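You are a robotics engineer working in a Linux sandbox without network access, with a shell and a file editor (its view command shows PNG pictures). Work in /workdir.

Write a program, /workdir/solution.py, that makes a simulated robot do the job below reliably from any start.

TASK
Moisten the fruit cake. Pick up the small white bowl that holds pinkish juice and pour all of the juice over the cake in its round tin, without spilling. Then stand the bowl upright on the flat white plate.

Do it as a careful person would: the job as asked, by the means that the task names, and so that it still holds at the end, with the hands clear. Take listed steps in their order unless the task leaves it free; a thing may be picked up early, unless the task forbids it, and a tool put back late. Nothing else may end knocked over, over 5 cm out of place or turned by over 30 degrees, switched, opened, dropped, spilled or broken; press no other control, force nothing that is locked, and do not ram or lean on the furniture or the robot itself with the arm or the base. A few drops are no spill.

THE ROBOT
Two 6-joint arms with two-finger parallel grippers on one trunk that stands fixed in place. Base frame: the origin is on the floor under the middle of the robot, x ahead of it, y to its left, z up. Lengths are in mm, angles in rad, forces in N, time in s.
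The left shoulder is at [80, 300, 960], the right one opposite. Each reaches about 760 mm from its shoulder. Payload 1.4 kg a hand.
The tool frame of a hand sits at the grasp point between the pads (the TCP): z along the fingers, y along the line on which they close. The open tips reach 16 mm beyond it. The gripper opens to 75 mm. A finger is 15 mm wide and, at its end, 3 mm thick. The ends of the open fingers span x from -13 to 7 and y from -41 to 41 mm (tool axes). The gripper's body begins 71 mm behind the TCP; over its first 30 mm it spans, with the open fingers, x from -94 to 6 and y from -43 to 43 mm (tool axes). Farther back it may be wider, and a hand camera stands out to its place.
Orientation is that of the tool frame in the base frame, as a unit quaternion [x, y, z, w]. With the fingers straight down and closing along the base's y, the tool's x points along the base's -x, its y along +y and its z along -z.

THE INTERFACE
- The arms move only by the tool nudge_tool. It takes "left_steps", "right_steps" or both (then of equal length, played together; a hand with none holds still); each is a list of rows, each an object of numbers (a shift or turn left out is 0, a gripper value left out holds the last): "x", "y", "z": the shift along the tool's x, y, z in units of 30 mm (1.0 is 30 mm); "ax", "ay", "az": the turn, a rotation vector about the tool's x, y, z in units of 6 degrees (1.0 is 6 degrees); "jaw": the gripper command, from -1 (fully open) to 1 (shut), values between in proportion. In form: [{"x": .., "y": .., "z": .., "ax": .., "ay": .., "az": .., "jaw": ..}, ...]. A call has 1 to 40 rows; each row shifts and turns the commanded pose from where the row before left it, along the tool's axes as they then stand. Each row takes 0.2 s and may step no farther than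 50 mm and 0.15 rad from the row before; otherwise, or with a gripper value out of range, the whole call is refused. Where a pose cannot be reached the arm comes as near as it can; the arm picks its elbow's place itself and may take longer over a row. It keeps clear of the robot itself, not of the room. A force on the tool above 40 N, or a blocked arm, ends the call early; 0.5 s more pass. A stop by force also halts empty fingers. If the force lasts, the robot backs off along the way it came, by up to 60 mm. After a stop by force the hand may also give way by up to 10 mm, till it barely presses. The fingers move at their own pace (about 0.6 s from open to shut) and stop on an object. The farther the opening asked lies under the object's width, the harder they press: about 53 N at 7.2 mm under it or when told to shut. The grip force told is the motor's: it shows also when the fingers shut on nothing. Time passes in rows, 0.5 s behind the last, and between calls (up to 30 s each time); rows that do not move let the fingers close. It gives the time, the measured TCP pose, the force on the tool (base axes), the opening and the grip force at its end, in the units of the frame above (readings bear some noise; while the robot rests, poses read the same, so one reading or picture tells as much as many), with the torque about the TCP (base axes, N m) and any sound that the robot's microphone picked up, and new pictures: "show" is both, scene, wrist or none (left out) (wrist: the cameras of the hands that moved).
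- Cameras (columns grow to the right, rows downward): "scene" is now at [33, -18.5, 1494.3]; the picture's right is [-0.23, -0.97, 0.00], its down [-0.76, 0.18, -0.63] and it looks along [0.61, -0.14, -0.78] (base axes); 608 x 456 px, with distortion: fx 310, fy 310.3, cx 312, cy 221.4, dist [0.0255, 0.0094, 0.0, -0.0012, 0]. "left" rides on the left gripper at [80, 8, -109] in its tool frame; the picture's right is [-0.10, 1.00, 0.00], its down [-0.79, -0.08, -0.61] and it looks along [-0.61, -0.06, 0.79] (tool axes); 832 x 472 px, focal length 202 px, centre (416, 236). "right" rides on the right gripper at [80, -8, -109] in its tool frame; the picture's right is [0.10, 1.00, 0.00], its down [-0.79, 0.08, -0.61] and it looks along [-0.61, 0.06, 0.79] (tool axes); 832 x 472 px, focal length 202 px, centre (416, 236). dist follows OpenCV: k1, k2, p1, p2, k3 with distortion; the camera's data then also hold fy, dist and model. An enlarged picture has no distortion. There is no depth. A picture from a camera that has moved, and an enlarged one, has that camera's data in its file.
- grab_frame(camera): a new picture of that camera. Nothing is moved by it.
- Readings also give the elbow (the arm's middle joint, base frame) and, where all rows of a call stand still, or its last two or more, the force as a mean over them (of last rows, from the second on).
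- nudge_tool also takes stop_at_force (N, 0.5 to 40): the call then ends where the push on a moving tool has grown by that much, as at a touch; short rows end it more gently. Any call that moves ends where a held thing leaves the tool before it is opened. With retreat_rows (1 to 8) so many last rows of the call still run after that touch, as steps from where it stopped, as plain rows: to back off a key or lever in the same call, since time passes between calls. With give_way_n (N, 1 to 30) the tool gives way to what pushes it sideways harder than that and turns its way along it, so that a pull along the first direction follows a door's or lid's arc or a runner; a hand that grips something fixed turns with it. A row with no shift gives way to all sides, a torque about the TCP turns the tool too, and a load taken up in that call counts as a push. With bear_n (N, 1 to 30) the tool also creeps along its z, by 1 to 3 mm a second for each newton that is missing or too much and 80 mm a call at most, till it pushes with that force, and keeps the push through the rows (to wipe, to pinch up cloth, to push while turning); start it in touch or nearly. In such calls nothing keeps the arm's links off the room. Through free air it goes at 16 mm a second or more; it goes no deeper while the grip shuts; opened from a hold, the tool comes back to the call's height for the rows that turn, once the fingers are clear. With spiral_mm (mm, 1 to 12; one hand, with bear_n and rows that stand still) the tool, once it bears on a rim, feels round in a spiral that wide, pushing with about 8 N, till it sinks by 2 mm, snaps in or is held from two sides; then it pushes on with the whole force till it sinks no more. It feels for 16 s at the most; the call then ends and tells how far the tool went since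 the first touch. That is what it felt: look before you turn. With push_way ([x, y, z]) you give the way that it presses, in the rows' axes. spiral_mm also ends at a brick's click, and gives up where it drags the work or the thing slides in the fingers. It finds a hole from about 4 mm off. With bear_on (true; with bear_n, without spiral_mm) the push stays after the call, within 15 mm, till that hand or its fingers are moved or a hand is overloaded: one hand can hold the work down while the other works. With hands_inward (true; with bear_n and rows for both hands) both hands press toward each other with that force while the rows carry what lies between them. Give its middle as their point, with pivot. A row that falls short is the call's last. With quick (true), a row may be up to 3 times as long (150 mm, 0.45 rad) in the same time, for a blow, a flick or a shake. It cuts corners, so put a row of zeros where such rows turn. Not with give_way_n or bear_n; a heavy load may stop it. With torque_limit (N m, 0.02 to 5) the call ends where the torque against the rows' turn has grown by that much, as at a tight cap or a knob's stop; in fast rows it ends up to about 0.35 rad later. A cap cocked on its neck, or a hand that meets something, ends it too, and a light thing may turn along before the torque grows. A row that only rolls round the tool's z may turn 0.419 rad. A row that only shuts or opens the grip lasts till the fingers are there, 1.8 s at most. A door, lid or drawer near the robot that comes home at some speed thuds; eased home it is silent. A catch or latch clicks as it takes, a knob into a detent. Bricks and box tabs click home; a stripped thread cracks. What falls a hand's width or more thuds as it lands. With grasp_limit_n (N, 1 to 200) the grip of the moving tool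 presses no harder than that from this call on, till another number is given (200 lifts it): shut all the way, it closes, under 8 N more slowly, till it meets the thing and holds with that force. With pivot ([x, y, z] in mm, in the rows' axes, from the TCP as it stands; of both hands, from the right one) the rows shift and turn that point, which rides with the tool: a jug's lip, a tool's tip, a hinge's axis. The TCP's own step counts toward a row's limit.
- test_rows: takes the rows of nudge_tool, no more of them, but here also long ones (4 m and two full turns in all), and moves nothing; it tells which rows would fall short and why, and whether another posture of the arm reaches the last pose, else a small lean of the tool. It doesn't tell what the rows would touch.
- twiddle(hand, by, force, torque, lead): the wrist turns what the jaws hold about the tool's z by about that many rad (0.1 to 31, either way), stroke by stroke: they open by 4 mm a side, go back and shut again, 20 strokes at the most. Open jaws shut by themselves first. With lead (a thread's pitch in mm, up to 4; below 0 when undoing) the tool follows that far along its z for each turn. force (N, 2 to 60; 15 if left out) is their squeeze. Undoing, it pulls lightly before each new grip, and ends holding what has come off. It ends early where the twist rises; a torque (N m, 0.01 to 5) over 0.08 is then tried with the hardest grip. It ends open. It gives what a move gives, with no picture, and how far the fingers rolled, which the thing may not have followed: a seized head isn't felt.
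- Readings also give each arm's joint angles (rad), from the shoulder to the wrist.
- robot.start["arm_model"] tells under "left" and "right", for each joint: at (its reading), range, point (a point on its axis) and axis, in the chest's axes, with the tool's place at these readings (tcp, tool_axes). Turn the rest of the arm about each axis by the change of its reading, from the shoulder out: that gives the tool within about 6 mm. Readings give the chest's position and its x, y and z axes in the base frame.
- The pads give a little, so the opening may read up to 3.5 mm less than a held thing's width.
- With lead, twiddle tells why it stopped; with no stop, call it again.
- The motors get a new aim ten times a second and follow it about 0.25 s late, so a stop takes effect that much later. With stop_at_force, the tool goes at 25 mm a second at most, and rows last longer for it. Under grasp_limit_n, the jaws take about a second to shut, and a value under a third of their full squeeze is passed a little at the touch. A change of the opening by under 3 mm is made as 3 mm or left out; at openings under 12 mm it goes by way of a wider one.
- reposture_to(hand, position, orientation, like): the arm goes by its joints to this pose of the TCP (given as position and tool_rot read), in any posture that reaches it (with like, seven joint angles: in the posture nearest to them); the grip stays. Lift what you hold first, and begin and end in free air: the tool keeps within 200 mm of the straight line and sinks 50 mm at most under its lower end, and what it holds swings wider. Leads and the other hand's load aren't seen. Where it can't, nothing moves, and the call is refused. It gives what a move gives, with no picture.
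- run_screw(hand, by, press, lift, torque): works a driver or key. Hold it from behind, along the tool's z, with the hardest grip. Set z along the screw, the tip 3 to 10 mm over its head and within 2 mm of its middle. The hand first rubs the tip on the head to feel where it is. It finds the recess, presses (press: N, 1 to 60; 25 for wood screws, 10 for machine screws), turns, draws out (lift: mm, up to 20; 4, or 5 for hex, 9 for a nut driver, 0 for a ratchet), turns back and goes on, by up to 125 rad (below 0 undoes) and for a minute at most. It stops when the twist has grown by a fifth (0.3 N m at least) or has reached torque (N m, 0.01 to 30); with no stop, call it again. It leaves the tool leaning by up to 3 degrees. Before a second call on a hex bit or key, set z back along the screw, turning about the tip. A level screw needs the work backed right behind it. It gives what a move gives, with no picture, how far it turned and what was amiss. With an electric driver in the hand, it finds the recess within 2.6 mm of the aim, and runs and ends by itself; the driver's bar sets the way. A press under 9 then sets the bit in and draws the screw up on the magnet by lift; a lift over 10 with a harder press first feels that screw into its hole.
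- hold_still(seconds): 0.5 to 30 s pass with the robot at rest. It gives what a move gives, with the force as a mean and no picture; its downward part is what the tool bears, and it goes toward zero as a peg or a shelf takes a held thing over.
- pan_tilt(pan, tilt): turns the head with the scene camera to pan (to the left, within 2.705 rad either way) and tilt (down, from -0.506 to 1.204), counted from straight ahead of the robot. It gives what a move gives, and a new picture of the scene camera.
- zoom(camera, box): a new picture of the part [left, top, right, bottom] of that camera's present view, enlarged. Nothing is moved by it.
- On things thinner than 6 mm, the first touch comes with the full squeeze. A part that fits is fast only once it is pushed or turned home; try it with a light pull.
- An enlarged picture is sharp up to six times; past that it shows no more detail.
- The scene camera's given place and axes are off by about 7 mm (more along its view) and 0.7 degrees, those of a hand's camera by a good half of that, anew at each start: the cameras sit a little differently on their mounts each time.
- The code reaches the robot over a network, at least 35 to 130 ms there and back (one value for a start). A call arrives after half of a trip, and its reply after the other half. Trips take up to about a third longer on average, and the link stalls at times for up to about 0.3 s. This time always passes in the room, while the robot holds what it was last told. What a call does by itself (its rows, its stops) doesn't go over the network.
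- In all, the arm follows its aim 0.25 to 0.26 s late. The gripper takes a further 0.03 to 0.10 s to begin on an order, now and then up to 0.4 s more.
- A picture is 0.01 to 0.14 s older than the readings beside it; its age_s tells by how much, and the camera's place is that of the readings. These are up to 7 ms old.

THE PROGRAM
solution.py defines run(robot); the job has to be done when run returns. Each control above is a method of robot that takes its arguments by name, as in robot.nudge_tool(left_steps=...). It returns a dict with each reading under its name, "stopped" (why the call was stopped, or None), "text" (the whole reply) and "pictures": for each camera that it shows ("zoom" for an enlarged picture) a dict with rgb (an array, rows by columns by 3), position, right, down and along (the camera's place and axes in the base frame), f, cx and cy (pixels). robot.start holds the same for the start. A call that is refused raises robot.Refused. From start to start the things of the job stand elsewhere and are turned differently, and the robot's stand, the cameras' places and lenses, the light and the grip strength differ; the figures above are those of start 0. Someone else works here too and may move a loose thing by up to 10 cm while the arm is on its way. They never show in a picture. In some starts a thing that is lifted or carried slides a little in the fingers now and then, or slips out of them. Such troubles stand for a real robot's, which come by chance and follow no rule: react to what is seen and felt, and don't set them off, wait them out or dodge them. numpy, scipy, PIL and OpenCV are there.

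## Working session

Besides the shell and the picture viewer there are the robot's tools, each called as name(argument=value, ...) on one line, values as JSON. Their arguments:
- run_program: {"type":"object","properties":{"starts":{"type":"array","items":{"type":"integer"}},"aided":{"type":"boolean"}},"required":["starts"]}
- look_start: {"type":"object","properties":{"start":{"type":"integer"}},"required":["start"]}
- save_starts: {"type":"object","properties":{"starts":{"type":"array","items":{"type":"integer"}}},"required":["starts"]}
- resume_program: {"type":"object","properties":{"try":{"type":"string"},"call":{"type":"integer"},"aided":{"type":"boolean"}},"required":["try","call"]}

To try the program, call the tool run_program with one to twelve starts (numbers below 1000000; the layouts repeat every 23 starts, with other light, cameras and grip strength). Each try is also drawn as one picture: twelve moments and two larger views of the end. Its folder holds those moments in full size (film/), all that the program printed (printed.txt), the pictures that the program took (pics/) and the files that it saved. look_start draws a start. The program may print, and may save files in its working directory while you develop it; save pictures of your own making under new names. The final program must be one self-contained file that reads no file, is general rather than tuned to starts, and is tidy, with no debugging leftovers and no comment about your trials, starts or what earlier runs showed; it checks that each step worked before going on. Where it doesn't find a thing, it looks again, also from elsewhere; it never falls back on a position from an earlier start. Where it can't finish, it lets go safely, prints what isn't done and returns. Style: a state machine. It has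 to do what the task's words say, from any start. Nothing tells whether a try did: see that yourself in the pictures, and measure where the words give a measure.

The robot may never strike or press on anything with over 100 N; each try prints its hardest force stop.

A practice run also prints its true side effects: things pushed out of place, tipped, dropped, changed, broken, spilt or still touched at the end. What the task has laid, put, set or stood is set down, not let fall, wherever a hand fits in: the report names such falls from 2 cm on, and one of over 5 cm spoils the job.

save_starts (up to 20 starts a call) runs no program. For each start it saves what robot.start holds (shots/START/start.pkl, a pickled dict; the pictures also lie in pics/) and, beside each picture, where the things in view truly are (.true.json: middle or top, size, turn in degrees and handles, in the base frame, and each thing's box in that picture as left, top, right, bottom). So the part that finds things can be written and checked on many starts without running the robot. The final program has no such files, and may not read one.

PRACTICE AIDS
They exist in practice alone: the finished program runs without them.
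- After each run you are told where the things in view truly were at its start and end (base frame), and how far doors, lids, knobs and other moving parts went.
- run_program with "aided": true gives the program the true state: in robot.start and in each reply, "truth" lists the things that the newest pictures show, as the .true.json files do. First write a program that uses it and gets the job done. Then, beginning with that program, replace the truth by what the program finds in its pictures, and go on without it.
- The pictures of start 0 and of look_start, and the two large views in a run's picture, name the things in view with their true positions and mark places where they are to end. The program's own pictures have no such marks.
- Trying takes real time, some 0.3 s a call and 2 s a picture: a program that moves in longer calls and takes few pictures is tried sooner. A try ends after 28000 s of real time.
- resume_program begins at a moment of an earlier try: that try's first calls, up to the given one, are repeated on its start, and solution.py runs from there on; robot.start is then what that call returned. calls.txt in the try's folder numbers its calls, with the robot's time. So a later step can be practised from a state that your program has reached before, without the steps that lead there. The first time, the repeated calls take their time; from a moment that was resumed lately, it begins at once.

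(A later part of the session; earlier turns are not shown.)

```bash
cd /workdir && cat src/f_job.py
```

```text
# ---------------------------------------------------------------- the job

HEAD_POSES = ((0.0, 0.85), (0.35, 0.8), (-0.35, 0.8), (0.0, 1.05))
STEPS_BACK = ((0.0, 70.0), (50.0, 110.0), (100.0, 150.0))
LEAST_WIDTH, BEAD_WIDTH, MOST_WIDTH = 1.5, 2.0, 16.0
SOME_JUICE = 0.04
MOST_SLIDE, MOST_GRIPS = 0.3, 5
MOST_VISITS, MOST_TROUBLES = 14, 3


class Job:
    """The state machine. A state is a method that gives the next state, or None at the end."""

    def __init__(self, robot):
        self.robot = robot
        self.arms = [Arm(robot, "left", 1.0), Arm(robot, "right", -1.0)]
        self.layout = self.plan = self.pouring = self.rest = None
        self.held = None  # the tool in the bowl's frame, while the bowl is in the hand
        self.first_width = None  # the opening of the fresh grip
        self.left_at = None  # where the bowl's rim was when it last left the hand
        self.poured = self.placed = self.stood_still = self.quitting = False
        self.visits, self.troubles = Counter(), Counter()

    def run(self):
        state = self.survey
        while state:
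            self.visits[state] += 1
            if self.visits[state] > MOST_VISITS or self.troubles[state] >= MOST_TROUBLES:
                state = self.give_up
            try:
                state = state()
            except (Trouble, self.robot.Refused) as trouble:
                print(f"Trouble in {state.__name__}: {trouble}")
                self.troubles[state] += 1
                state = self.recover
        if not self.poured:
            print("Not done: the juice has not been poured over the cake.")
        if not self.placed:
            print("Not done: the bowl does not stand upright on the plate.")
        if self.poured and self.placed:
            print("Done: the juice is on the cake and the bowl stands on the plate.")

    # ---- states

    def survey(self):
        """Park the arms, find the things and see what is left to do."""
        for arm in self.arms:
            arm.take_posture(PARKED)
            arm.gauge_camera()
        if self.quitting:
            return None
        former = self.layout
        self.layout, juice = self.find_things()
        self.stood_still = former is not None and apart(former.bowl, self.layout.bowl) < 10.0
        self.poured = self.poured and not juice
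        self.placed = (tilt_of(self.layout.axis) < rad(8)
                       and apart(self.layout.bowl, self.layout.plate) < WELL_RADIUS - 22.0)
        return None if self.poured and self.placed else self.approach

    def approach(self):
        """Choose hand and grip, and find the bowl from above with that hand's camera."""
        self.plan = self.choose_plan(None, 40.0)
        height = 105.0 + 30.0 * self.troubles[self.approach]
        self.arm.follow(self.plan.overlook(self.layout, height), BRISK, self.plan.opening)
        self.sight_bowl(70.0, 48.0, 0.1)
        return self.aim if self.keeps_hand() else self.approach

    def aim(self):
        """Hover over the bowl's wall, turned to take it, and find the bowl once more."""
        former = self.plan
        self.arm.go(former.tool(self.layout, [100.0, 80.0]), CAREFUL, 7.0, former.opening)
        self.sight_bowl(24.0, 18.0, 0.05)
        if not self.keeps_hand():
            return self.approach
        change = inv(former.tool(self.layout)) @ self.plan.tool(self.layout)
        return self.take if norm(rotation_vector(change)) < rad(12) else self.aim

    def take(self):
        """Come down over the bowl's wall and pinch it: softly, so that nothing slops, then hard."""
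        arm, plan = self.arm, self.plan
        way = plan.tool(self.layout, np.linspace(70.0, 0.0, 8))
        if arm.go(way, GENTLE, 2.0 + 6.0 * plan.skew, plan.opening) > 14.0:
            raise Trouble("the hand did not get to the bowl's wall")
        for squeeze in (5.0, 60.0):
            arm.set_jaws(0.0, grasp_limit_n=squeeze)
        self.placed, self.held, self.first_width = False, plan.grip, arm.opening
        self.check_hold()
        return self.lift

    def lift(self):
        """Raise the bowl to where it passes over everything."""
        bowls = climb(self.arm, self.held, self.bowl, self.layout)
        self.arm.bias[1:4] = -LIFTING_LAG
        self.arm.go(bowls[:4] @ self.held, CREEP, 12.0)
        self.check_hold()
        self.arm.go(bowls[min(4, len(bowls) - 1):] @ self.held, CAREFUL, 6.0)
        self.check_hold()
        if self.bowl[2, 3] < CARRY_HEIGHT - 25.0:
            raise Trouble("the bowl did not come up")
        if self.quitting or self.slipping or not (self.poured or self.plan.pours):
            return self.carry_to_counter
        return self.carry_to_plate if self.poured else self.carry_to_cake

    def carry_to_cake(self):
        """Bring the bowl over the cake, and make sure that the tin is still under it."""
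        cost, self.pouring = best_pour(self.arm, self.held, self.layout)
        if cost >= BARRED:
            return self.carry_to_counter
        self.carry(pour_bowls(*self.pouring, 0.0))
        if self.slipping:
            return self.carry_to_counter
        if still_there(self.look_past_bowl(), self.layout.tin, UP, TIN_RIM, 0.45):
            return self.pour
        return self.seek_tin

    def seek_tin(self):
        """Take the bowl out of the way and find the tin anew."""
        former = self.layout.tin
        for up, back in STEPS_BACK[1:]:
            self.step_back(self.bowl, up, back)
            for view in (self.scene(*HEAD_POSES[0]), self.look_past_bowl()):
                ring = find_tin(view, former + disc(130.0, 13.0), 0.0, 0.03)
                if ring:
                    self.layout.tin = view.at_height(ring.middle, TIN_TOP)
                    return self.carry_to_cake if apart(self.layout.tin, former) > 15.0 else self.pour
        raise Trouble("the tin could not be found")

    def pour(self):
        """Tip the bowl slowly past the vertical, let it drain and right it."""
        bowls = pour_bowls(*self.pouring, np.linspace(0.0, POUR_TILT, 21))
        self.carry(bowls[0])
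        self.arm.follow(bowls @ self.held, GENTLE)
        self.robot.hold_still(seconds=2.5)
        self.check_hold()
        self.poured = tilt_of(self.bowl[:3, 2]) > rad(80)
        self.arm.go(bowls[::-1] @ self.held, 1.5 * CAREFUL, 8.0)
        self.check_hold()
        if self.slipping:
            return self.carry_to_counter
        return self.inspect if self.poured else self.carry_to_cake

    def inspect(self):
        """Show the bowl to the head's camera, and pour again if juice is left."""
        scene = self.scene(*HEAD_POSES[0])
        showing = best_showing(self.arm, self.held, self.bowl, self.layout, scene.position)
        if showing is None or self.visits[self.inspect] > 2:
            return self.carry_to_plate
        self.carry(showing)
        close = self.zoom(scene, self.bowl[:3, 3], 100.0)
        ring = seek_ring(close, self.bowl[:3, 3], BOWL_RIM, 36.0, 0.0, 0.08, self.bowl[:3, 2])
        self.poured = ring.support < 0.5 or juice_share(close, ring) < SOME_JUICE
        return self.carry_to_plate if self.poured else self.carry_to_cake

    def carry_to_plate(self):
        """Bring the bowl over the plate, and find the plate with the hand's camera."""
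        cost, self.rest = best_on_plate(self.arm, self.held, self.layout)
        if cost >= BARRED or self.slipping:
            return self.carry_to_counter
        above = climb(self.arm, self.held, self.rest, self.layout)[-1]
        for up, back in STEPS_BACK:
            self.step_back(above, up, back)
            ring = seek_ring(self.look_past_bowl(), self.layout.plate, PLATE_RIM, 120.0, 6.0, 0.03)
            middle = self.arm.learn_from(ring, PLATE_TOP) if ring.support > 0.8 else None
            if middle is not None:
                self.layout.plate = middle
                cost, self.rest = best_on_plate(self.arm, self.held, self.layout)
                return self.set_down if cost < BARRED else self.carry_to_counter
        raise Trouble("the plate could not be found")

    def carry_to_counter(self):
        """Choose a bare spot of the counter to stand the bowl on."""
        spot = relay_spot(self.layout)
        cost, self.rest = best_standing(self.arm, self.held, spot, self.layout)
        if cost >= BARRED and self.layout.bowl_on_counter:
            self.rest = self.layout.bowls(self.plan.yaw)
        return self.set_down

    def set_down(self):
        """Lower the bowl until it is felt to stand."""
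        arm, layout = self.arm, self.layout
        way = climb(arm, self.held, self.rest, layout)[::-1]
        self.carry(way[0])
        arm.go(way[:-5] @ self.held, CAREFUL, 4.0)
        if (apart(self.rest[:3, 3], layout.plate) < WELL_RADIUS and not self.troubles[self.set_down]
                and not still_there(self.look_past_bowl(), layout.plate, UP, PLATE_RIM, 0.5)):
            raise Trouble("the plate is not under the bowl")
        self.check_hold()
        arm.go(way[-5:-2] @ self.held, GENTLE, 3.0)
        self.check_hold()
        heights = []
        for above in np.arange(12.0, -50.0, -4.0):
            arm.follow(shifted(self.rest, above * UP) @ self.held, CREEP)
            heights.append(self.bowl[2, 3] - self.rest[2, 3])
            steps = 3 if heights[-1] < 7.0 else 8
            if len(heights) > steps and heights[-1 - steps] - heights[-1] < 1.1 * steps:
                return self.let_go
        raise Trouble("the bowl met nothing to stand on")

    def let_go(self):
        """Open the hand and draw it up, clear of the bowl's wall."""
        if self.held is not None:
            self.left_at, self.held = self.bowl[:3, 3], None
        self.arm.set_jaws(max(self.arm.opening, GRIP_OPENING))
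        if self.arm.opening < GRIP_OPENING - 10.0:
            raise Trouble("the hand did not open")
        heights = np.linspace(10.0, 70.0, 7)
        self.arm.follow(drawn_back(self.arm.tool, heights, 0.3 * heights), GENTLE)
        return self.survey

    def recover(self):
        """Go on from a safe state after a step has failed."""
        if self.held is not None:
            return self.lift if self.holds_wall else self.let_go
        near_bowl = self.plan and norm(self.arm.tool[:3, 3] - self.layout.bowl) < 90.0
        return self.let_go if near_bowl else self.survey

    def give_up(self):
        """Stand the bowl down, let go and park; where even that fails, stop."""
        if self.quitting:
            return None
        self.quitting = True
        self.visits.clear()
        self.troubles.clear()
        return self.recover

    # ---- holding and carrying

    @property
    def arm(self):
        return self.plan.arm

    @property
    def bowl(self):
        return self.arm.tool @ inv(self.held)

    def choose_plan(self, former, doubt):
        """The best plan; if need be, for a bowl that stands up to `doubt` nearer than it seems."""
        for nearer in np.linspace(0.0, doubt, 3):
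            bowl = self.layout.bowl - nearer * unit(self.layout.bowl * LEVEL)
            plan = best_plan(self.arms, replace(self.layout, bowl=bowl), self.poured, former)
            if plan:
                return plan
        raise Trouble("the bowl is out of reach")

    def keeps_hand(self):
        """Plan anew with what the hand has seen. If the other hand now serves better, park."""
        arm = self.arm
        self.plan = self.choose_plan(self.plan, 12.0)
        if self.arm is not arm:
            arm.take_posture(PARKED)
        return self.arm is arm

    @property
    def holds_wall(self):
        return LEAST_WIDTH < self.arm.opening < MOST_WIDTH

    @property
    def slide(self):
        """How far the bowl has slid out, from 0 to 1: the grip narrows toward the rim."""
        share = (self.first_width - self.arm.opening) / max(self.first_width - BEAD_WIDTH, 1.0)
        return np.clip(share, 0.0, 1.0)

    @property
    def slipping(self):
        """Whether the bowl had better be stood down and taken anew."""
        return self.slide > MOST_SLIDE and self.visits[self.take] < MOST_GRIPS

    def check_hold(self):
        """Make sure that the bowl is in the hand, and allow for its slide."""
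        if not self.holds_wall:
            raise Trouble("the bowl's wall is not between the fingers")
        self.held = self.plan.slid(self.slide)

    def carry(self, bowl):
        """Take the bowl to this pose, and make up for a slide on the way."""
        self.arm.follow(sweep(self.arm, self.bowl, bowl)[1:] @ self.held,
                        1.5 * CAREFUL if self.poured else CAREFUL)
        self.check_hold()
        self.arm.settle(bowl @ self.held, 7.0)

    def step_back(self, bowl, up, back):
        tool = drawn_back(bowl @ self.held, up, back)
        self.carry(reachable_near(self.arm, tool, self.layout, BOWL_WALL) @ inv(self.held))

    # ---- looking

    def scene(self, pan, tilt):
        picture = self.robot.pan_tilt(pan=pan, tilt=tilt)["pictures"]["scene"]
        return View(picture, "scene", np.eye(4))

    def zoom(self, view, point, radius):
        """An enlarged view round a point, made to show rims."""
        reply = self.robot.zoom(camera=view.camera, box=view.box(point, radius))
        return View(reply["pictures"]["zoom"], view.camera, view.correction).ridges(point)

    def look_past_bowl(self):
        view = self.arm.look()
        view.ignore(carried(self.bowl, BOWL_POINTS))
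        return view

    def overviews(self):
        """Views of the counter: with the head turned several ways, then from each hand."""
        for pan, tilt in HEAD_POSES:
            yield self.scene(pan, tilt)
        for arm in self.arms:
            arm.take_posture(OVERLOOKING)
            try:
                yield arm.look()
            finally:
                arm.take_posture(PARKED)

    def find_things(self):
        """The layout, and whether the bowl holds juice."""
        tin = plate = bowl = None
        with closing(self.overviews()) as views:
            for view in views:
                ring = find_tin(view, work_area(TIN_TOP, 12.0), 0.0, 0.02) if tin is None else None
                tin = view.at_height(ring.middle, TIN_TOP) if ring else tin
                plate = find_plate(view) if plate is None else plate
                bowl = bowl or self.find_bowl(view, tin, plate)
                if bowl and tin is not None and plate is not None:
                    ring, juice = bowl
                    clutter = find_clutter(view, ring.middle, tin, plate)
                    return Layout(ring.middle, ring.normal, tin, plate, clutter), juice
        found = {"bowl": bowl, "tin": tin, "plate": plate}
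        raise Trouble("not found: " + ", ".join(name for name in found if found[name] is None))

    def find_bowl(self, view, tin, plate):
        """The bowl's rim and whether it holds juice, or None."""
        handled = self.left_at is not None
        for guess in [self.left_at] * handled + bowl_guesses(view, 3):
            close = self.zoom(view, guess, 100.0)
            ring = seek_ring(close, guess, BOWL_RIM, 36.0, 0.0, 0.03)
            juice = juice_share(close, ring) > SOME_JUICE
            middle = standing_rim(close, ring, tin, plate)
            if (ring.support > 0.7 and tilt_of(ring.normal) < rad(6) and (juice or handled)
                    and abs(ring.middle[2] - middle[2]) < 30.0 and white_wall(close, ring) > 0.6):
                return Ring(middle, UP, ring.support), juice
        return self.find_tilted_bowl(view) if handled and view.camera == "scene" else None

    def find_tilted_bowl(self, view):
        """As find_bowl. Two tilts look alike in one view, so the hand's view decides."""
        below = np.r_[self.left_at[:2], TIN_TOP]
        close = self.zoom(view, below, 180.0)
        rings = seek_tilted_rings(close, below, BOWL_RIM, 130.0, TIN_TOP + np.array([-24, 4, 32]))
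        rings = [ring for ring in rings if white_wall(close, ring) > 0.5]
        if not rings:
            return None
        self.arm.take_posture(OVERLOOKING, rings[0].middle)
        near = self.arm.look()
        pairs = [(ring, seek_ring(near, ring.middle, BOWL_RIM, 30.0, 18.0, 0.08, ring.normal))
                 for ring in rings]
        self.arm.take_posture(PARKED)
        ring, seen = max(pairs, key=lambda two: two[1].support - norm(two[0].normal - two[1].normal))
        return (seen, juice_share(close, ring) > SOME_JUICE) if seen.support > 0.6 else None

    def sight_bowl(self, search, rise, tilt):
        """Find the bowl with the hand's camera. On the counter, it also shows the arm's errors."""
        arm, layout = self.arm, self.layout
        ring = seek_ring(arm.look(), layout.bowl, BOWL_RIM, search, rise, tilt, layout.axis)
        middle = ring.middle if ring.support > (0.85 if layout.bowl_on_counter else 0.7) else None
        if middle is not None and layout.bowl_on_counter:
            middle = arm.learn_from(ring, layout.bowl[2])
        if middle is None or (apart(middle, layout.bowl) > 33.0 and not self.stood_still):
            raise Trouble("the bowl is not where it was seen")
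        if layout.bowl_on_counter:
            arm.offset += layout.bowl - middle
        else:
            self.layout = replace(layout, bowl=middle, axis=ring.normal)


def run(robot):
    Job(robot).run()
```

```bash
cd /workdir && cat src/d_arm.py
```

```text
# ---------------------------------------------------------------- moving

BRISK, CAREFUL, GENTLE, CREEP = 200.0, 85.0, 50.0, 25.0  # mm/s
MM_PER_RAD = 300.0
ROW_TIME, MOST_ROWS, RAMP_ROWS = 0.2, 40, 3
SAFE_HEIGHT = TIN_TOP + 85.0
LEAST_ELBOW, STRETCHED_ELBOW = rad(29), rad(41)  # a straighter arm is hard to steer
UNUSED_REACH = (UPPER_ARM + FOREARM) * (1 - np.cos((LEAST_ELBOW - FOREARM_BEND) / 2))
MOST_BIAS, MOST_LAG = 0.09, 40.0
MOST_TWIST, MOST_RISE = rad(12), 36.0
BENDING = np.array([0.0, -0.49, 1.0, -0.51, 0.0, 0.0])  # draws a stretched arm in along its length
LIFTING_LAG = rad([1.5, 0.8, 1.8])  # of shoulder, elbow and wrist, by friction and the load
PARKED = np.array([0.9, -0.55, 2.0, 0.42, 0.0, 0.0])
OVERLOOKING = np.array([-0.35, -0.25, 1.35, 1.45, 0.0, 0.0])


class Trouble(Exception):
    """A step did not work."""


def within_limits(angles):
    """The nearest joint angles that can be told."""
    lack = np.maximum(LEAST_ELBOW - angles[:, 2:3], 0.0)
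    return np.clip(angles + lack * BENDING, JOINT_LOW + 0.02, JOINT_HIGH - 0.02)


class Arm:
    """An arm. The hand lies off its readings, and the soft joints trail their command."""

    def __init__(self, robot, name, side):
        self.robot, self.name, self.side = robot, name, side
        self.origin = SHOULDER * [1, side, 1]
        self.twist = np.zeros(3)  # how the hand is turned from its reading, in the arm's heading
        self.offset = np.zeros(3)  # where the hand lies from its reading, as the head sees things
        self.mount = np.zeros(3)  # how the camera sits off its told place, in the tool's axes
        self.bias = np.zeros(6)  # what the joints have to be told beyond the wanted angles
        self.note(robot.start)
        self.command = self.reading

    def note(self, reply):
        self.reading = pose(reply[f"{self.name}_position"],
                            Rotation.from_quat(reply[f"{self.name}_tool_rot"]).as_matrix())
        self.angles = joints_for(self.origin, self.reading)[0]
        self.opening = reply[f"{self.name}_gripper_width"]

    def heading(self, poses):
        """The turn from straight ahead to where the poses lie from the shoulder."""
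        return turn(UP, np.arctan2(poses[..., 1, 3] - self.origin[1],
                                   poses[..., 0, 3] - self.origin[0]))

    def corrected(self, poses, sign):
        """True poses for read ones (sign 1), or read poses for true ones (sign -1)."""
        return pose(poses[..., :3, 3] + sign * self.offset,
                    turn(self.heading(poses) @ self.twist, sign) @ poses[..., :3, :3])

    @property
    def tool(self):
        return self.corrected(self.reading, 1)

    def joints(self, tools):
        """The joint readings at which the tool truly has these poses, and the reach left."""
        angles, spare = joints_for(self.origin, self.corrected(tools, -1))
        return angles, spare - UNUSED_REACH

    def toward_shoulder(self, point):
        return unit((self.origin - point) * LEVEL)

    def send(self, commands, opening=None, **options):
        """One call of nudge_tool through these commanded poses."""
        steps = inv(np.concatenate([self.command[None], commands[:-1]])) @ commands
        rows = [dict(zip(("x", "y", "z", "ax", "ay", "az"), row)) for row in
                np.c_[steps[:, :3, 3] / 30.0, rotation_vector(steps) / rad(6)].tolist()]
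        if opening is not None:
            rows[0]["jaw"] = max(1.0 - 2.0 * opening / FULL_OPENING, -1.0)
        reply = self.robot.nudge_tool(**{f"{self.name}_steps": rows}, **options)
        self.note(reply)
        self.command = commands[-1]
        if reply["stopped"] or "out of reach" in reply["text"]:
            lagging = ("blocked" in str(reply["stopped"])
                       and norm((self.reading - self.command)[:3, 3]) < MOST_LAG)
            if not lagging:
                self.command = tool_for(self.origin, self.angles + self.bias)
            self.restate(reply[f"{self.name}_joint angles"])
            if not lagging:
                raise Trouble(reply["stopped"] or f"the {self.name} hand fell short")
        return reply

    def restate(self, posture):
        """Rows are steps from the robot's command, which a stop changes: set it anew."""
        try:
            self.note(self.robot.reposture_to(
                hand=self.name, position=self.command[:3, 3].tolist(), like=list(posture),
                orientation=Rotation.from_matrix(self.command[:3, :3]).as_quat().tolist()))
        except self.robot.Refused:
            self.command, self.bias = self.reading, np.zeros(6)

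    def follow(self, tools, speed, opening=None):
        """Pass through tool poses by the joints, easing in and out."""
        wanted = self.joints(tools.reshape(-1, 4, 4))[0]
        angles = np.vstack([joints_for(self.origin, self.command)[0],
                            within_limits(wanted + self.bias)])
        angles = interpolate(np.linspace(0, len(wanted), 25 * len(wanted) + 1),
                             np.arange(len(angles)), angles)
        poses = tool_for(self.origin, angles)
        steps = inv(poses[:-1]) @ poses[1:]
        turns = np.maximum(norm(rotation_vector(steps), axis=1),
                           abs(np.diff(angles, axis=0)).max(1))
        way = np.r_[0, np.cumsum(np.maximum(norm(steps[:, :3, 3], axis=1), MM_PER_RAD * turns))]
        rows = int(way[-1] / (speed * ROW_TIME)) + 1
        calls = -(-rows // (MOST_ROWS - RAMP_ROWS))
        middles = np.arange(-(-rows // calls) + min(rows, RAMP_ROWS)) + 0.5
        pace = np.minimum(np.minimum(middles, middles[::-1]), RAMP_ROWS)
        for call in range(calls):
            marks = (call + np.cumsum(pace) / pace.sum()) * way[-1] / calls
            self.send(tool_for(self.origin, interpolate(marks, way, angles)), opening)

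    def settle(self, tool, tolerance):
        """Make up for sag and friction at this pose. Gives how far off the tool remains."""
        wanted = within_limits(self.joints(tool[None])[0])[0]
        for _ in range(4):
            off = inv(tool_for(self.origin, wanted)) @ self.reading
            if norm(off[:3, 3]) < tolerance and norm(rotation_vector(off)) < tolerance / 150.0:
                break
            lag = wanted - self.angles
            if wanted[2] < STRETCHED_ELBOW:
                lag -= lag[2] * BENDING
            self.bias = np.clip(self.bias + 0.8 * lag, -MOST_BIAS, MOST_BIAS)
            self.follow(tool, CREEP)
        return norm((tool - self.tool)[:3, 3])

    def go(self, tools, speed, tolerance, opening=None):
        self.follow(tools, speed, opening)
        return self.settle(tools.reshape(-1, 4, 4)[-1], tolerance)

    def set_jaws(self, opening, **options):
        self.send(np.array([self.command] * 6), opening, **options)

    def take_posture(self, angles, facing=None):
        """Rise clear of the things, then take these joint angles, swung toward a point if given."""
        angles = angles * [self.side, 1, 1, 1, 1, 1]
        if facing is not None:
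            angles[0] = np.arctan2(facing[1] - self.origin[1], facing[0] - self.origin[0])
        posture = self.corrected(tool_for(self.origin, angles), 1)
        if norm((posture - self.tool)[:3, 3]) < MOST_LAG:
            return
        self.bias = np.zeros(6)
        if self.tool[2, 3] < SAFE_HEIGHT - 10.0:
            rise = np.linspace(0, SAFE_HEIGHT - self.tool[2, 3], 12)[1:, None]
            slope = UP + 0.5 * self.toward_shoulder(self.tool[:3, 3])
            self.follow(shifted(self.tool, rise * slope), CAREFUL)
        self.follow(posture, BRISK, FULL_OPENING)

    def look(self):
        picture = self.send(self.command[None], show="wrist")["pictures"][self.name]
        return View(picture, self.name, self.tool @ pose(self.mount) @ inv(self.reading))

    def gauge_camera(self):
        """Find how the camera sits on the hand, once."""
        if not self.mount.any():
            found = mount_error(self.look(), self.tool, self.opening)
            self.mount = self.mount if found is None else found

    def learn_from(self, ring, height):
        """Correct the readings by a level rim of known height. Gives its middle, or None."""
        seen = inv(self.tool) @ pose(ring.middle, righting(ring.normal).T)
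        correction = righting((self.reading @ seen)[:3, 2])
        middle = self.reading[:3, 3] + correction @ self.reading[:3, :3] @ seen[:3, 3]
        twist = rotation_vector(correction) @ self.heading(self.reading)
        if norm(twist) > MOST_TWIST or abs(height - middle[2]) > MOST_RISE:
            return None
        self.twist, self.offset[2] = twist, height - middle[2]
        return middle + self.offset
```

```bash
cd /workdir && cat src/c_see.py
```

```text
# ---------------------------------------------------------------- seeing

MOST_TILT = rad(61)
BOWL_POINTS = np.concatenate([circle(radius, 48) + z * UP for radius, z in BOWL_OUTLINE])


@dataclass
class Rim:
    """A bright, rounded rim. The edge that shows best lies `bead` outside of its middle line."""
    radius: float
    bead: float


BOWL_RIM, PLATE_RIM = Rim(BOWL_RADIUS, 1.6), Rim(PLATE_RADIUS - 1.6, 1.6)
TIN_RIM = Rim(TIN_RADIUS - 3.5, -2.3)


@dataclass
class Ring:
    """A rim as it is seen, with the share of it that edges bear out."""
    middle: np.ndarray
    normal: np.ndarray
    support: float


class View:
    """A white-balanced picture with its camera, whose told pose is moved by `correction`."""

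    def __init__(self, picture, camera, correction):
        rgb = np.asarray(picture["rgb"], np.float32)
        darkest, brightest = rgb.min(-1), rgb.max(-1)
        neutral = (darkest > 0.68 * brightest) & (darkest > 30) & (brightest < 250)
        cast = np.ones(3, np.float32)
        if neutral.mean() > 0.05:
            cast = np.median(rgb[neutral] / rgb[neutral].mean(-1, keepdims=True), axis=0)
        self.camera, self.correction = camera, correction
        self.rgb = rgb / cast
        self.level = np.log(self.rgb.min(-1) + 25.0)
        self.clear = np.pad(np.ones_like(darkest[3:-3, 3:-3]), 3)
        self.size = np.array(rgb.shape[1::-1], float)
        self.position = carried(correction, np.array([picture["position"]], float))[0]
        self.axes = np.array([correction[:3, :3] @ picture[k] for k in ("right", "down", "along")])
        self.focal = np.array([picture["f"], picture.get("fy", picture["f"])], float)
        self.centre = np.array([picture["cx"], picture["cy"]], float)
        self.distortion = np.asarray(picture.get("dist", np.zeros(5)), float)

    def project(self, points):
        local = (points - self.position) @ self.axes.T
        x, y = np.moveaxis(local[..., :2] / np.maximum(local[..., 2:], 1.0), -1, 0)
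        k1, k2, p1, p2, k3 = self.distortion
        rr = np.minimum(x * x + y * y, 4.0)
        swell = 1 + rr * (k1 + rr * (k2 + rr * k3))
        bent = np.stack([x * swell + 2 * p1 * x * y + p2 * (rr + 2 * x * x),
                         y * swell + 2 * p2 * x * y + p1 * (rr + 2 * y * y)], -1)
        return bent * self.focal + self.centre

    def scale(self, points):
        """Pixels per mm at points."""
        return self.focal[0] / np.maximum((points - self.position) @ self.axes[2], 20.0)

    def ignore(self, points):
        """Leave out the part of the picture that a convex thing with these points covers."""
        hull = cv2.convexHull(np.int32(self.project(points)))
        cv2.fillConvexPoly(self.clear, hull, 0.0)
        cv2.polylines(self.clear, [hull], True, 0.0, 11)

    def ridges(self, point):
        """This view with only bright lines left, about as wide as a rim is at the point."""
        width = int(2.2 * BOWL_WALL * self.scale(point) + 3.0) | 1
        level = cv2.GaussianBlur(np.log(self.rgb.min(-1) + 25.0), (0, 0), 1.0)
        lines = cv2.morphologyEx(level, cv2.MORPH_TOPHAT,
                                 cv2.getStructuringElement(cv2.MORPH_ELLIPSE, (width, width)))
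        white = np.minimum(np.exp(level) / (whiteness(self) + 25.0), 1.0)
        view = copy(self)
        view.level = np.float32(3.0 * white**2 * lines)
        return view

    def shows(self, pixels):
        return sample(self.clear, pixels) > 0.99

    def colours(self, points):
        return sample(self.rgb, self.project(points))

    def smooth(self, blur):
        return cv2.GaussianBlur(self.level, (0, 0), blur)

    def slopes(self, blur):
        """The gradient of the picture's level, smoothed over so many pixels."""
        slopes = np.dstack(np.gradient(self.smooth(blur))[::-1])
        return slopes * self.clear[..., None] * np.float32(blur)

    def box(self, point, radius):
        """A box of the picture's shape that holds a ball round the point."""
        half = np.minimum(radius * self.scale(point) * self.size / self.size[1], self.size / 2)
        middle = np.clip(self.project(point), half, self.size - half)
        return [int(round(v)) for v in np.r_[middle - half, middle + half]]

    def at_height(self, points, height):
        """The points on the same lines of sight that lie at that height."""
        rays = points - self.position
        return self.position + rays * (height - self.position[2]) / rays[..., 2:]


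def sample(image, pixels):
    """The image's values at pixels of any shape; 0 outside."""
    count = pixels[..., 0].size
    where = np.zeros((-(-count // 1024) * 1024, 2), np.float32)
    where[:count] = np.clip(pixels.reshape(-1, 2), -1e4, 1e4)
    values = cv2.remap(image, where.reshape(-1, 1024, 2), None, cv2.INTER_LINEAR)
    values = values.reshape((-1,) + image.shape[2:])[:count]
    return values.reshape(pixels.shape[:-1] + image.shape[2:])


def outward(loop):
    """Outward unit normals of closed, convex loops of pixels."""
    along = np.roll(loop, -1, -2) - np.roll(loop, 1, -2)
    normals = along[..., ::-1] * [1, -1] / (norm(along, axis=-1, keepdims=True) + 1e-9)
    side = np.sign(((loop - loop.mean(-2, keepdims=True)) * normals).sum((-1, -2)))
    return normals * side[..., None, None]


def edge_match(slopes, loops):
    """From -1 to 1: how plainly the picture darkens outward at each pixel of the loops."""
    slope = sample(slopes, loops)
    size = norm(slope, axis=-1)
    agreement = -(slope * outward(loops)).sum(-1) / (size + 1e-6)
    return agreement**3 * size / (size + 0.03)


def ring_scores(view, middles, rim, blur, normal=UP):
    """How well a rim matches the picture at each of these middles."""
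    loops = view.project(middles[:, None] + circle(rim.radius + rim.bead, 44) @ righting(normal))
    return np.sign(rim.bead) * edge_match(view.slopes(blur), loops).mean(-1)


def peaks(points, scores, distance, count):
    """The best-scoring points that lie at least so far apart."""
    scores, found = np.array(scores), []
    while len(found) < count and scores.max() > -np.inf:
        found.append(points[np.argmax(scores)])
        scores[norm(points - found[-1], axis=1) < distance] = -np.inf
    return found


def fit_edges(view, outline, start, spread, reaches):
    """Fit parameters so that `outline(parameters)`, pixels and normals, lies on edges.

    The picture darkens along the normals. `spread` tells how far each parameter is expected
    from its start, `reaches` how far to look in each round. Gives the parameters and the share
    of the visible outline that edges bear out.
    """
    values = start = np.array(start, float)
    for reach in reaches:
        pixels, normals = outline(values)
        shown = view.shows(pixels)
        steps = np.arange(-reach, reach + 0.25, 0.5)
        slope = sample(view.slopes(max(0.9, reach / 6.0)),
                       pixels[:, None] + steps[:, None] * normals[:, None])
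        fall = np.maximum(-(slope * normals[:, None]).sum(-1), 0)
        fall = fall**3 / ((slope**2).sum(-1) + 1e-9)
        best = np.argmax(fall * (1 - 0.7 * (steps / reach) ** 2), 1)
        strength = fall[np.arange(len(best)), best] * shown
        weight = np.sqrt(strength / (strength + 0.03))
        found = pixels + steps[best, None] * normals

        def misfit(trial):
            across = ((outline(trial)[0] - found) * normals).sum(-1) / max(0.6, reach / 5.0)
            return np.r_[weight * np.sign(across) * np.sqrt(np.log1p(across**2)),
                         (trial - start) / spread]

        values = least_squares(misfit, values, x_scale=spread, max_nfev=25).x
    off = np.abs(((outline(values)[0] - found) * normals).sum(-1))
    return values, np.mean((off < 1.3) & (strength > 0.012)) / max(shown.mean(), 0.45)


def fit_ring(view, middle, rim, spread, reach, normal=UP):
    """Fit a rim near a first guess; `spread` is the guess's error in place and tilt."""
    loop = circle(rim.radius, 120) @ righting(normal)

    def tilted(values):
        return turn([values[3], values[4], 0.0], 1.0)

    def outline(values):
        points = values[:3] + loop @ tilted(values).T
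        pixels = view.project(points)
        normals = outward(pixels)
        return (pixels + normals * rim.bead * view.scale(points)[:, None],
                normals * np.sign(rim.bead))

    reaches = [reach, reach, 0.6 * reach + 1, 0.3 * reach + 2, 3.0, 2.5]
    values, support = fit_edges(view, outline, np.r_[middle, 0, 0], np.repeat(spread, [3, 2]),
                                reaches)
    return Ring(values[:3], tilted(values) @ normal, support)


def seek_ring(view, middle, rim, search, rise, tilt, normal=UP):
    """Find a rim up to `search` beside and `rise` above or below where it is expected."""
    step = max(search / 20.0, 3.0)
    lifts = np.arange(-(rise // step), rise // step + 1) * step
    middles = (middle + disc(search, step)[:, None] + lifts[:, None] * UP).reshape(-1, 3)
    blur = float(np.clip(0.6 * step * view.scale(middle), 1.5, 4.0))
    rings = [fit_ring(view, guess, rim, (15.0, tilt), 4.0 * blur, normal)
             for look in (view, view.ridges(middle))
             for guess in peaks(middles, ring_scores(look, middles, rim, blur, normal), 3 * step, 3)]
    return max(rings, key=lambda ring: ring.support)


def seek_tilted_rings(view, middle, rim, search, heights):
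    """The best fits, of unlike tilt, for a rim that may lie any way near a line of sight."""
    normals = turn(disc(MOST_TILT, rad(12)), 1.0) @ UP
    middles = np.concatenate([view.at_height(middle + disc(search, 6.0), z) for z in heights])
    blur = 3.5 * view.scale(middle)
    scores = np.array([ring_scores(view, middles, rim, blur, normal) for normal in normals])
    guesses = peaks(np.c_[middles[scores.argmax(1)], 100.0 * normals], scores.max(1), 30.0, 6)
    rings = [fit_ring(view, guess[:3], rim, (15.0, 0.15), 4.0 * blur, guess[3:] / 100.0)
             for guess in guesses]
    return [ring for ring in rings if ring.support > 0.7]


def still_there(view, middle, normal, rim, least):
    """Whether at least this share of a rim's visible part is borne out where it was."""
    ring = fit_ring(view, middle, rim, (5.0, 0.015), max(4.0, 5.0 * view.scale(middle)), normal)
    return ring.support > least and apart(view.at_height(ring.middle, middle[2]), middle) < 18.0


def juicy(colours, least):
    """Whether colours have the orange-pink hue of the juice and the cake, rather than red."""
    red, green, blue = np.moveaxis(colours, -1, 0)
    return (red - green > least * (red + 15.0)) & (green - blue > 0.09 * (red - blue))


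def grey(colours):
    return colours.min(-1) > 0.8 * colours.max(-1)


def whiteness(view):
    """How bright white things come out in this picture."""
    return np.percentile(view.rgb[::4, ::4].min(-1), 96)


def work_area(height, step):
    """A grid over the part of the counter that the hands can reach."""
    ahead, left = np.meshgrid(np.arange(260.0, 880.0, step), np.arange(-560.0, 560.0, step))
    return np.c_[ahead.ravel(), left.ravel(), np.full(ahead.size, height)]


def find_tin(view, middles, rise, tilt):
    """The tin, near one of these middles: a bright rim round the colour of the cake."""
    blur = 2.5 * view.scale(middles.mean(0))
    cake = juicy(cv2.GaussianBlur(view.rgb, (0, 0), blur), 0.14).astype(np.float32)
    pixels = view.project(middles[:, None] + disc(CAKE_RADIUS, 12.0) - (TIN_TOP - CAKE_TOP) * UP)
    votes = ((1.3 * sample(cake, pixels) - 0.3) * view.shows(pixels)).mean(1)
    if votes.max() < 0.15:
        return None
    ring = seek_ring(view, middles[np.argmax(votes)], TIN_RIM, 60.0, rise, tilt)
    return ring if ring.support > 0.5 else None


def find_plate(view):
    """The plate: a round, evenly white disc of its size."""
    middles = work_area(PLATE_TOP, 6.0)
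    scores = ring_scores(view, middles, PLATE_RIM, 1.6)
    best = (0.0, None)
    for guess in peaks(middles, scores, 60.0, 5):
        ring = fit_ring(view, guess, PLATE_RIM, (8.0, 0.02), 4.0)
        within = view.colours(ring.middle + np.r_[circle(72.0, 36), circle(88.0, 36)])
        around = np.percentile(view.colours(ring.middle + circle(115.0, 36)).min(-1), 40)
        white = np.mean(grey(within) & (within.min(-1) > max(1.5 * around, 0.6 * whiteness(view))))
        if ring.support > 0.7 and white > 0.5 and ring.support + white > best[0]:
            best = (ring.support + white, view.at_height(ring.middle, PLATE_TOP))
    return best[1]


def white_wall(view, ring):
    """The share of a bowl's far inner wall that is as white as china."""
    wall = np.r_[circle(47.0, 36) - 7 * UP, circle(44.0, 36) - 15 * UP] @ righting(ring.normal)
    ahead = wall @ unit(ring.middle - view.position)
    colours = view.colours(ring.middle + wall[ahead > np.percentile(ahead, 45)])
    return np.mean(grey(colours) & (colours.min(-1) > 0.5 * whiteness(view)))


def bowl_guesses(view, count):
    """Likely places of the bowl's rim: bright rings of its size, white within."""
    middles = work_area(COUNTER + BOWL_HEIGHT, 6.0)
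    scores = ring_scores(view, middles, BOWL_RIM, 1.5)
    rings = [fit_ring(view, guess, BOWL_RIM, (4.0, 0.01), 3.0)
             for guess in peaks(middles, scores, 40.0, 8)]
    rings.sort(key=lambda ring: -ring.support - white_wall(view, ring))
    return [ring.middle for ring in rings[:count]]


def standing_rim(view, ring, tin, plate):
    """The middle of an upright bowl's rim, at the height that goes with what it stands on."""
    for middle, radius, top in ((tin, CAKE_RADIUS, CAKE_TOP), (plate, PLATE_RADIUS, WELL_TOP)):
        rim = view.at_height(ring.middle, top + BOWL_HEIGHT)
        if middle is not None and apart(rim, middle) < radius:
            return rim
    return view.at_height(ring.middle, COUNTER + BOWL_HEIGHT)


def juice_share(view, ring):
    """The share of the bowl's opening through which juice shows."""
    return np.mean(juicy(view.colours(ring.middle + disc(46.0, 1.5) @ righting(ring.normal)), 0.1))


def find_clutter(view, bowl, tin, plate):
    """Points of the counter that other things cover: they are coloured, unlike the stone."""
    points = work_area(COUNTER + 5.0, 6.0)
    colours = sample(cv2.GaussianBlur(view.rgb, (0, 0), 1.0), view.project(points))
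    covered = np.ptp(colours, axis=-1) > 0.25 * colours.max(-1) + 8.0
    for middle, radius in ((bowl, BOWL_RADIUS), (tin, TIN_RADIUS), (plate, PLATE_RADIUS)):
        covered &= apart(points, view.at_height(middle, COUNTER + 5.0)) > 1.15 * radius
    return points[covered]


def mount_error(view, tool, opening):
    """How the hand's camera sits off its told place (tool axes), from its dark fingertips."""
    tips = FINGER_TIP + np.array([[0, -opening / 2, 0], [0, opening / 2, 0]])
    reach = int(13.0 * view.scale(tool[:3, 3]))
    seen = []
    for column, row in np.round(view.project(carried(tool, tips))).astype(int):
        patch = view.smooth(1.0)[row - reach:row + 2 * reach, column - reach:column + reach]
        dark, bright = np.percentile(patch, 4), np.percentile(patch, 70)
        labels = cv2.connectedComponents(np.uint8(patch < (dark + 1.5 * bright) / 2.5))[1]
        rows, columns = np.nonzero(labels == np.bincount(labels[-1], minlength=2)[1:].argmax() + 1)
        if bright - dark < 0.4 or len(rows) == 0 or rows.min() == 0:
            return None
        seen.append((column - reach + columns[rows <= rows.min() + 2].mean(),
                     row - reach + rows.min()))

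    def misfit(error):
        return np.r_[(view.project(carried(tool, tips - error)) - seen).ravel()
                     / (0.6 * view.scale(tool[:3, 3])), error / 3.0]

    fit = least_squares(misfit, np.zeros(3))
    return fit.x if fit.cost < 15.0 else None
```

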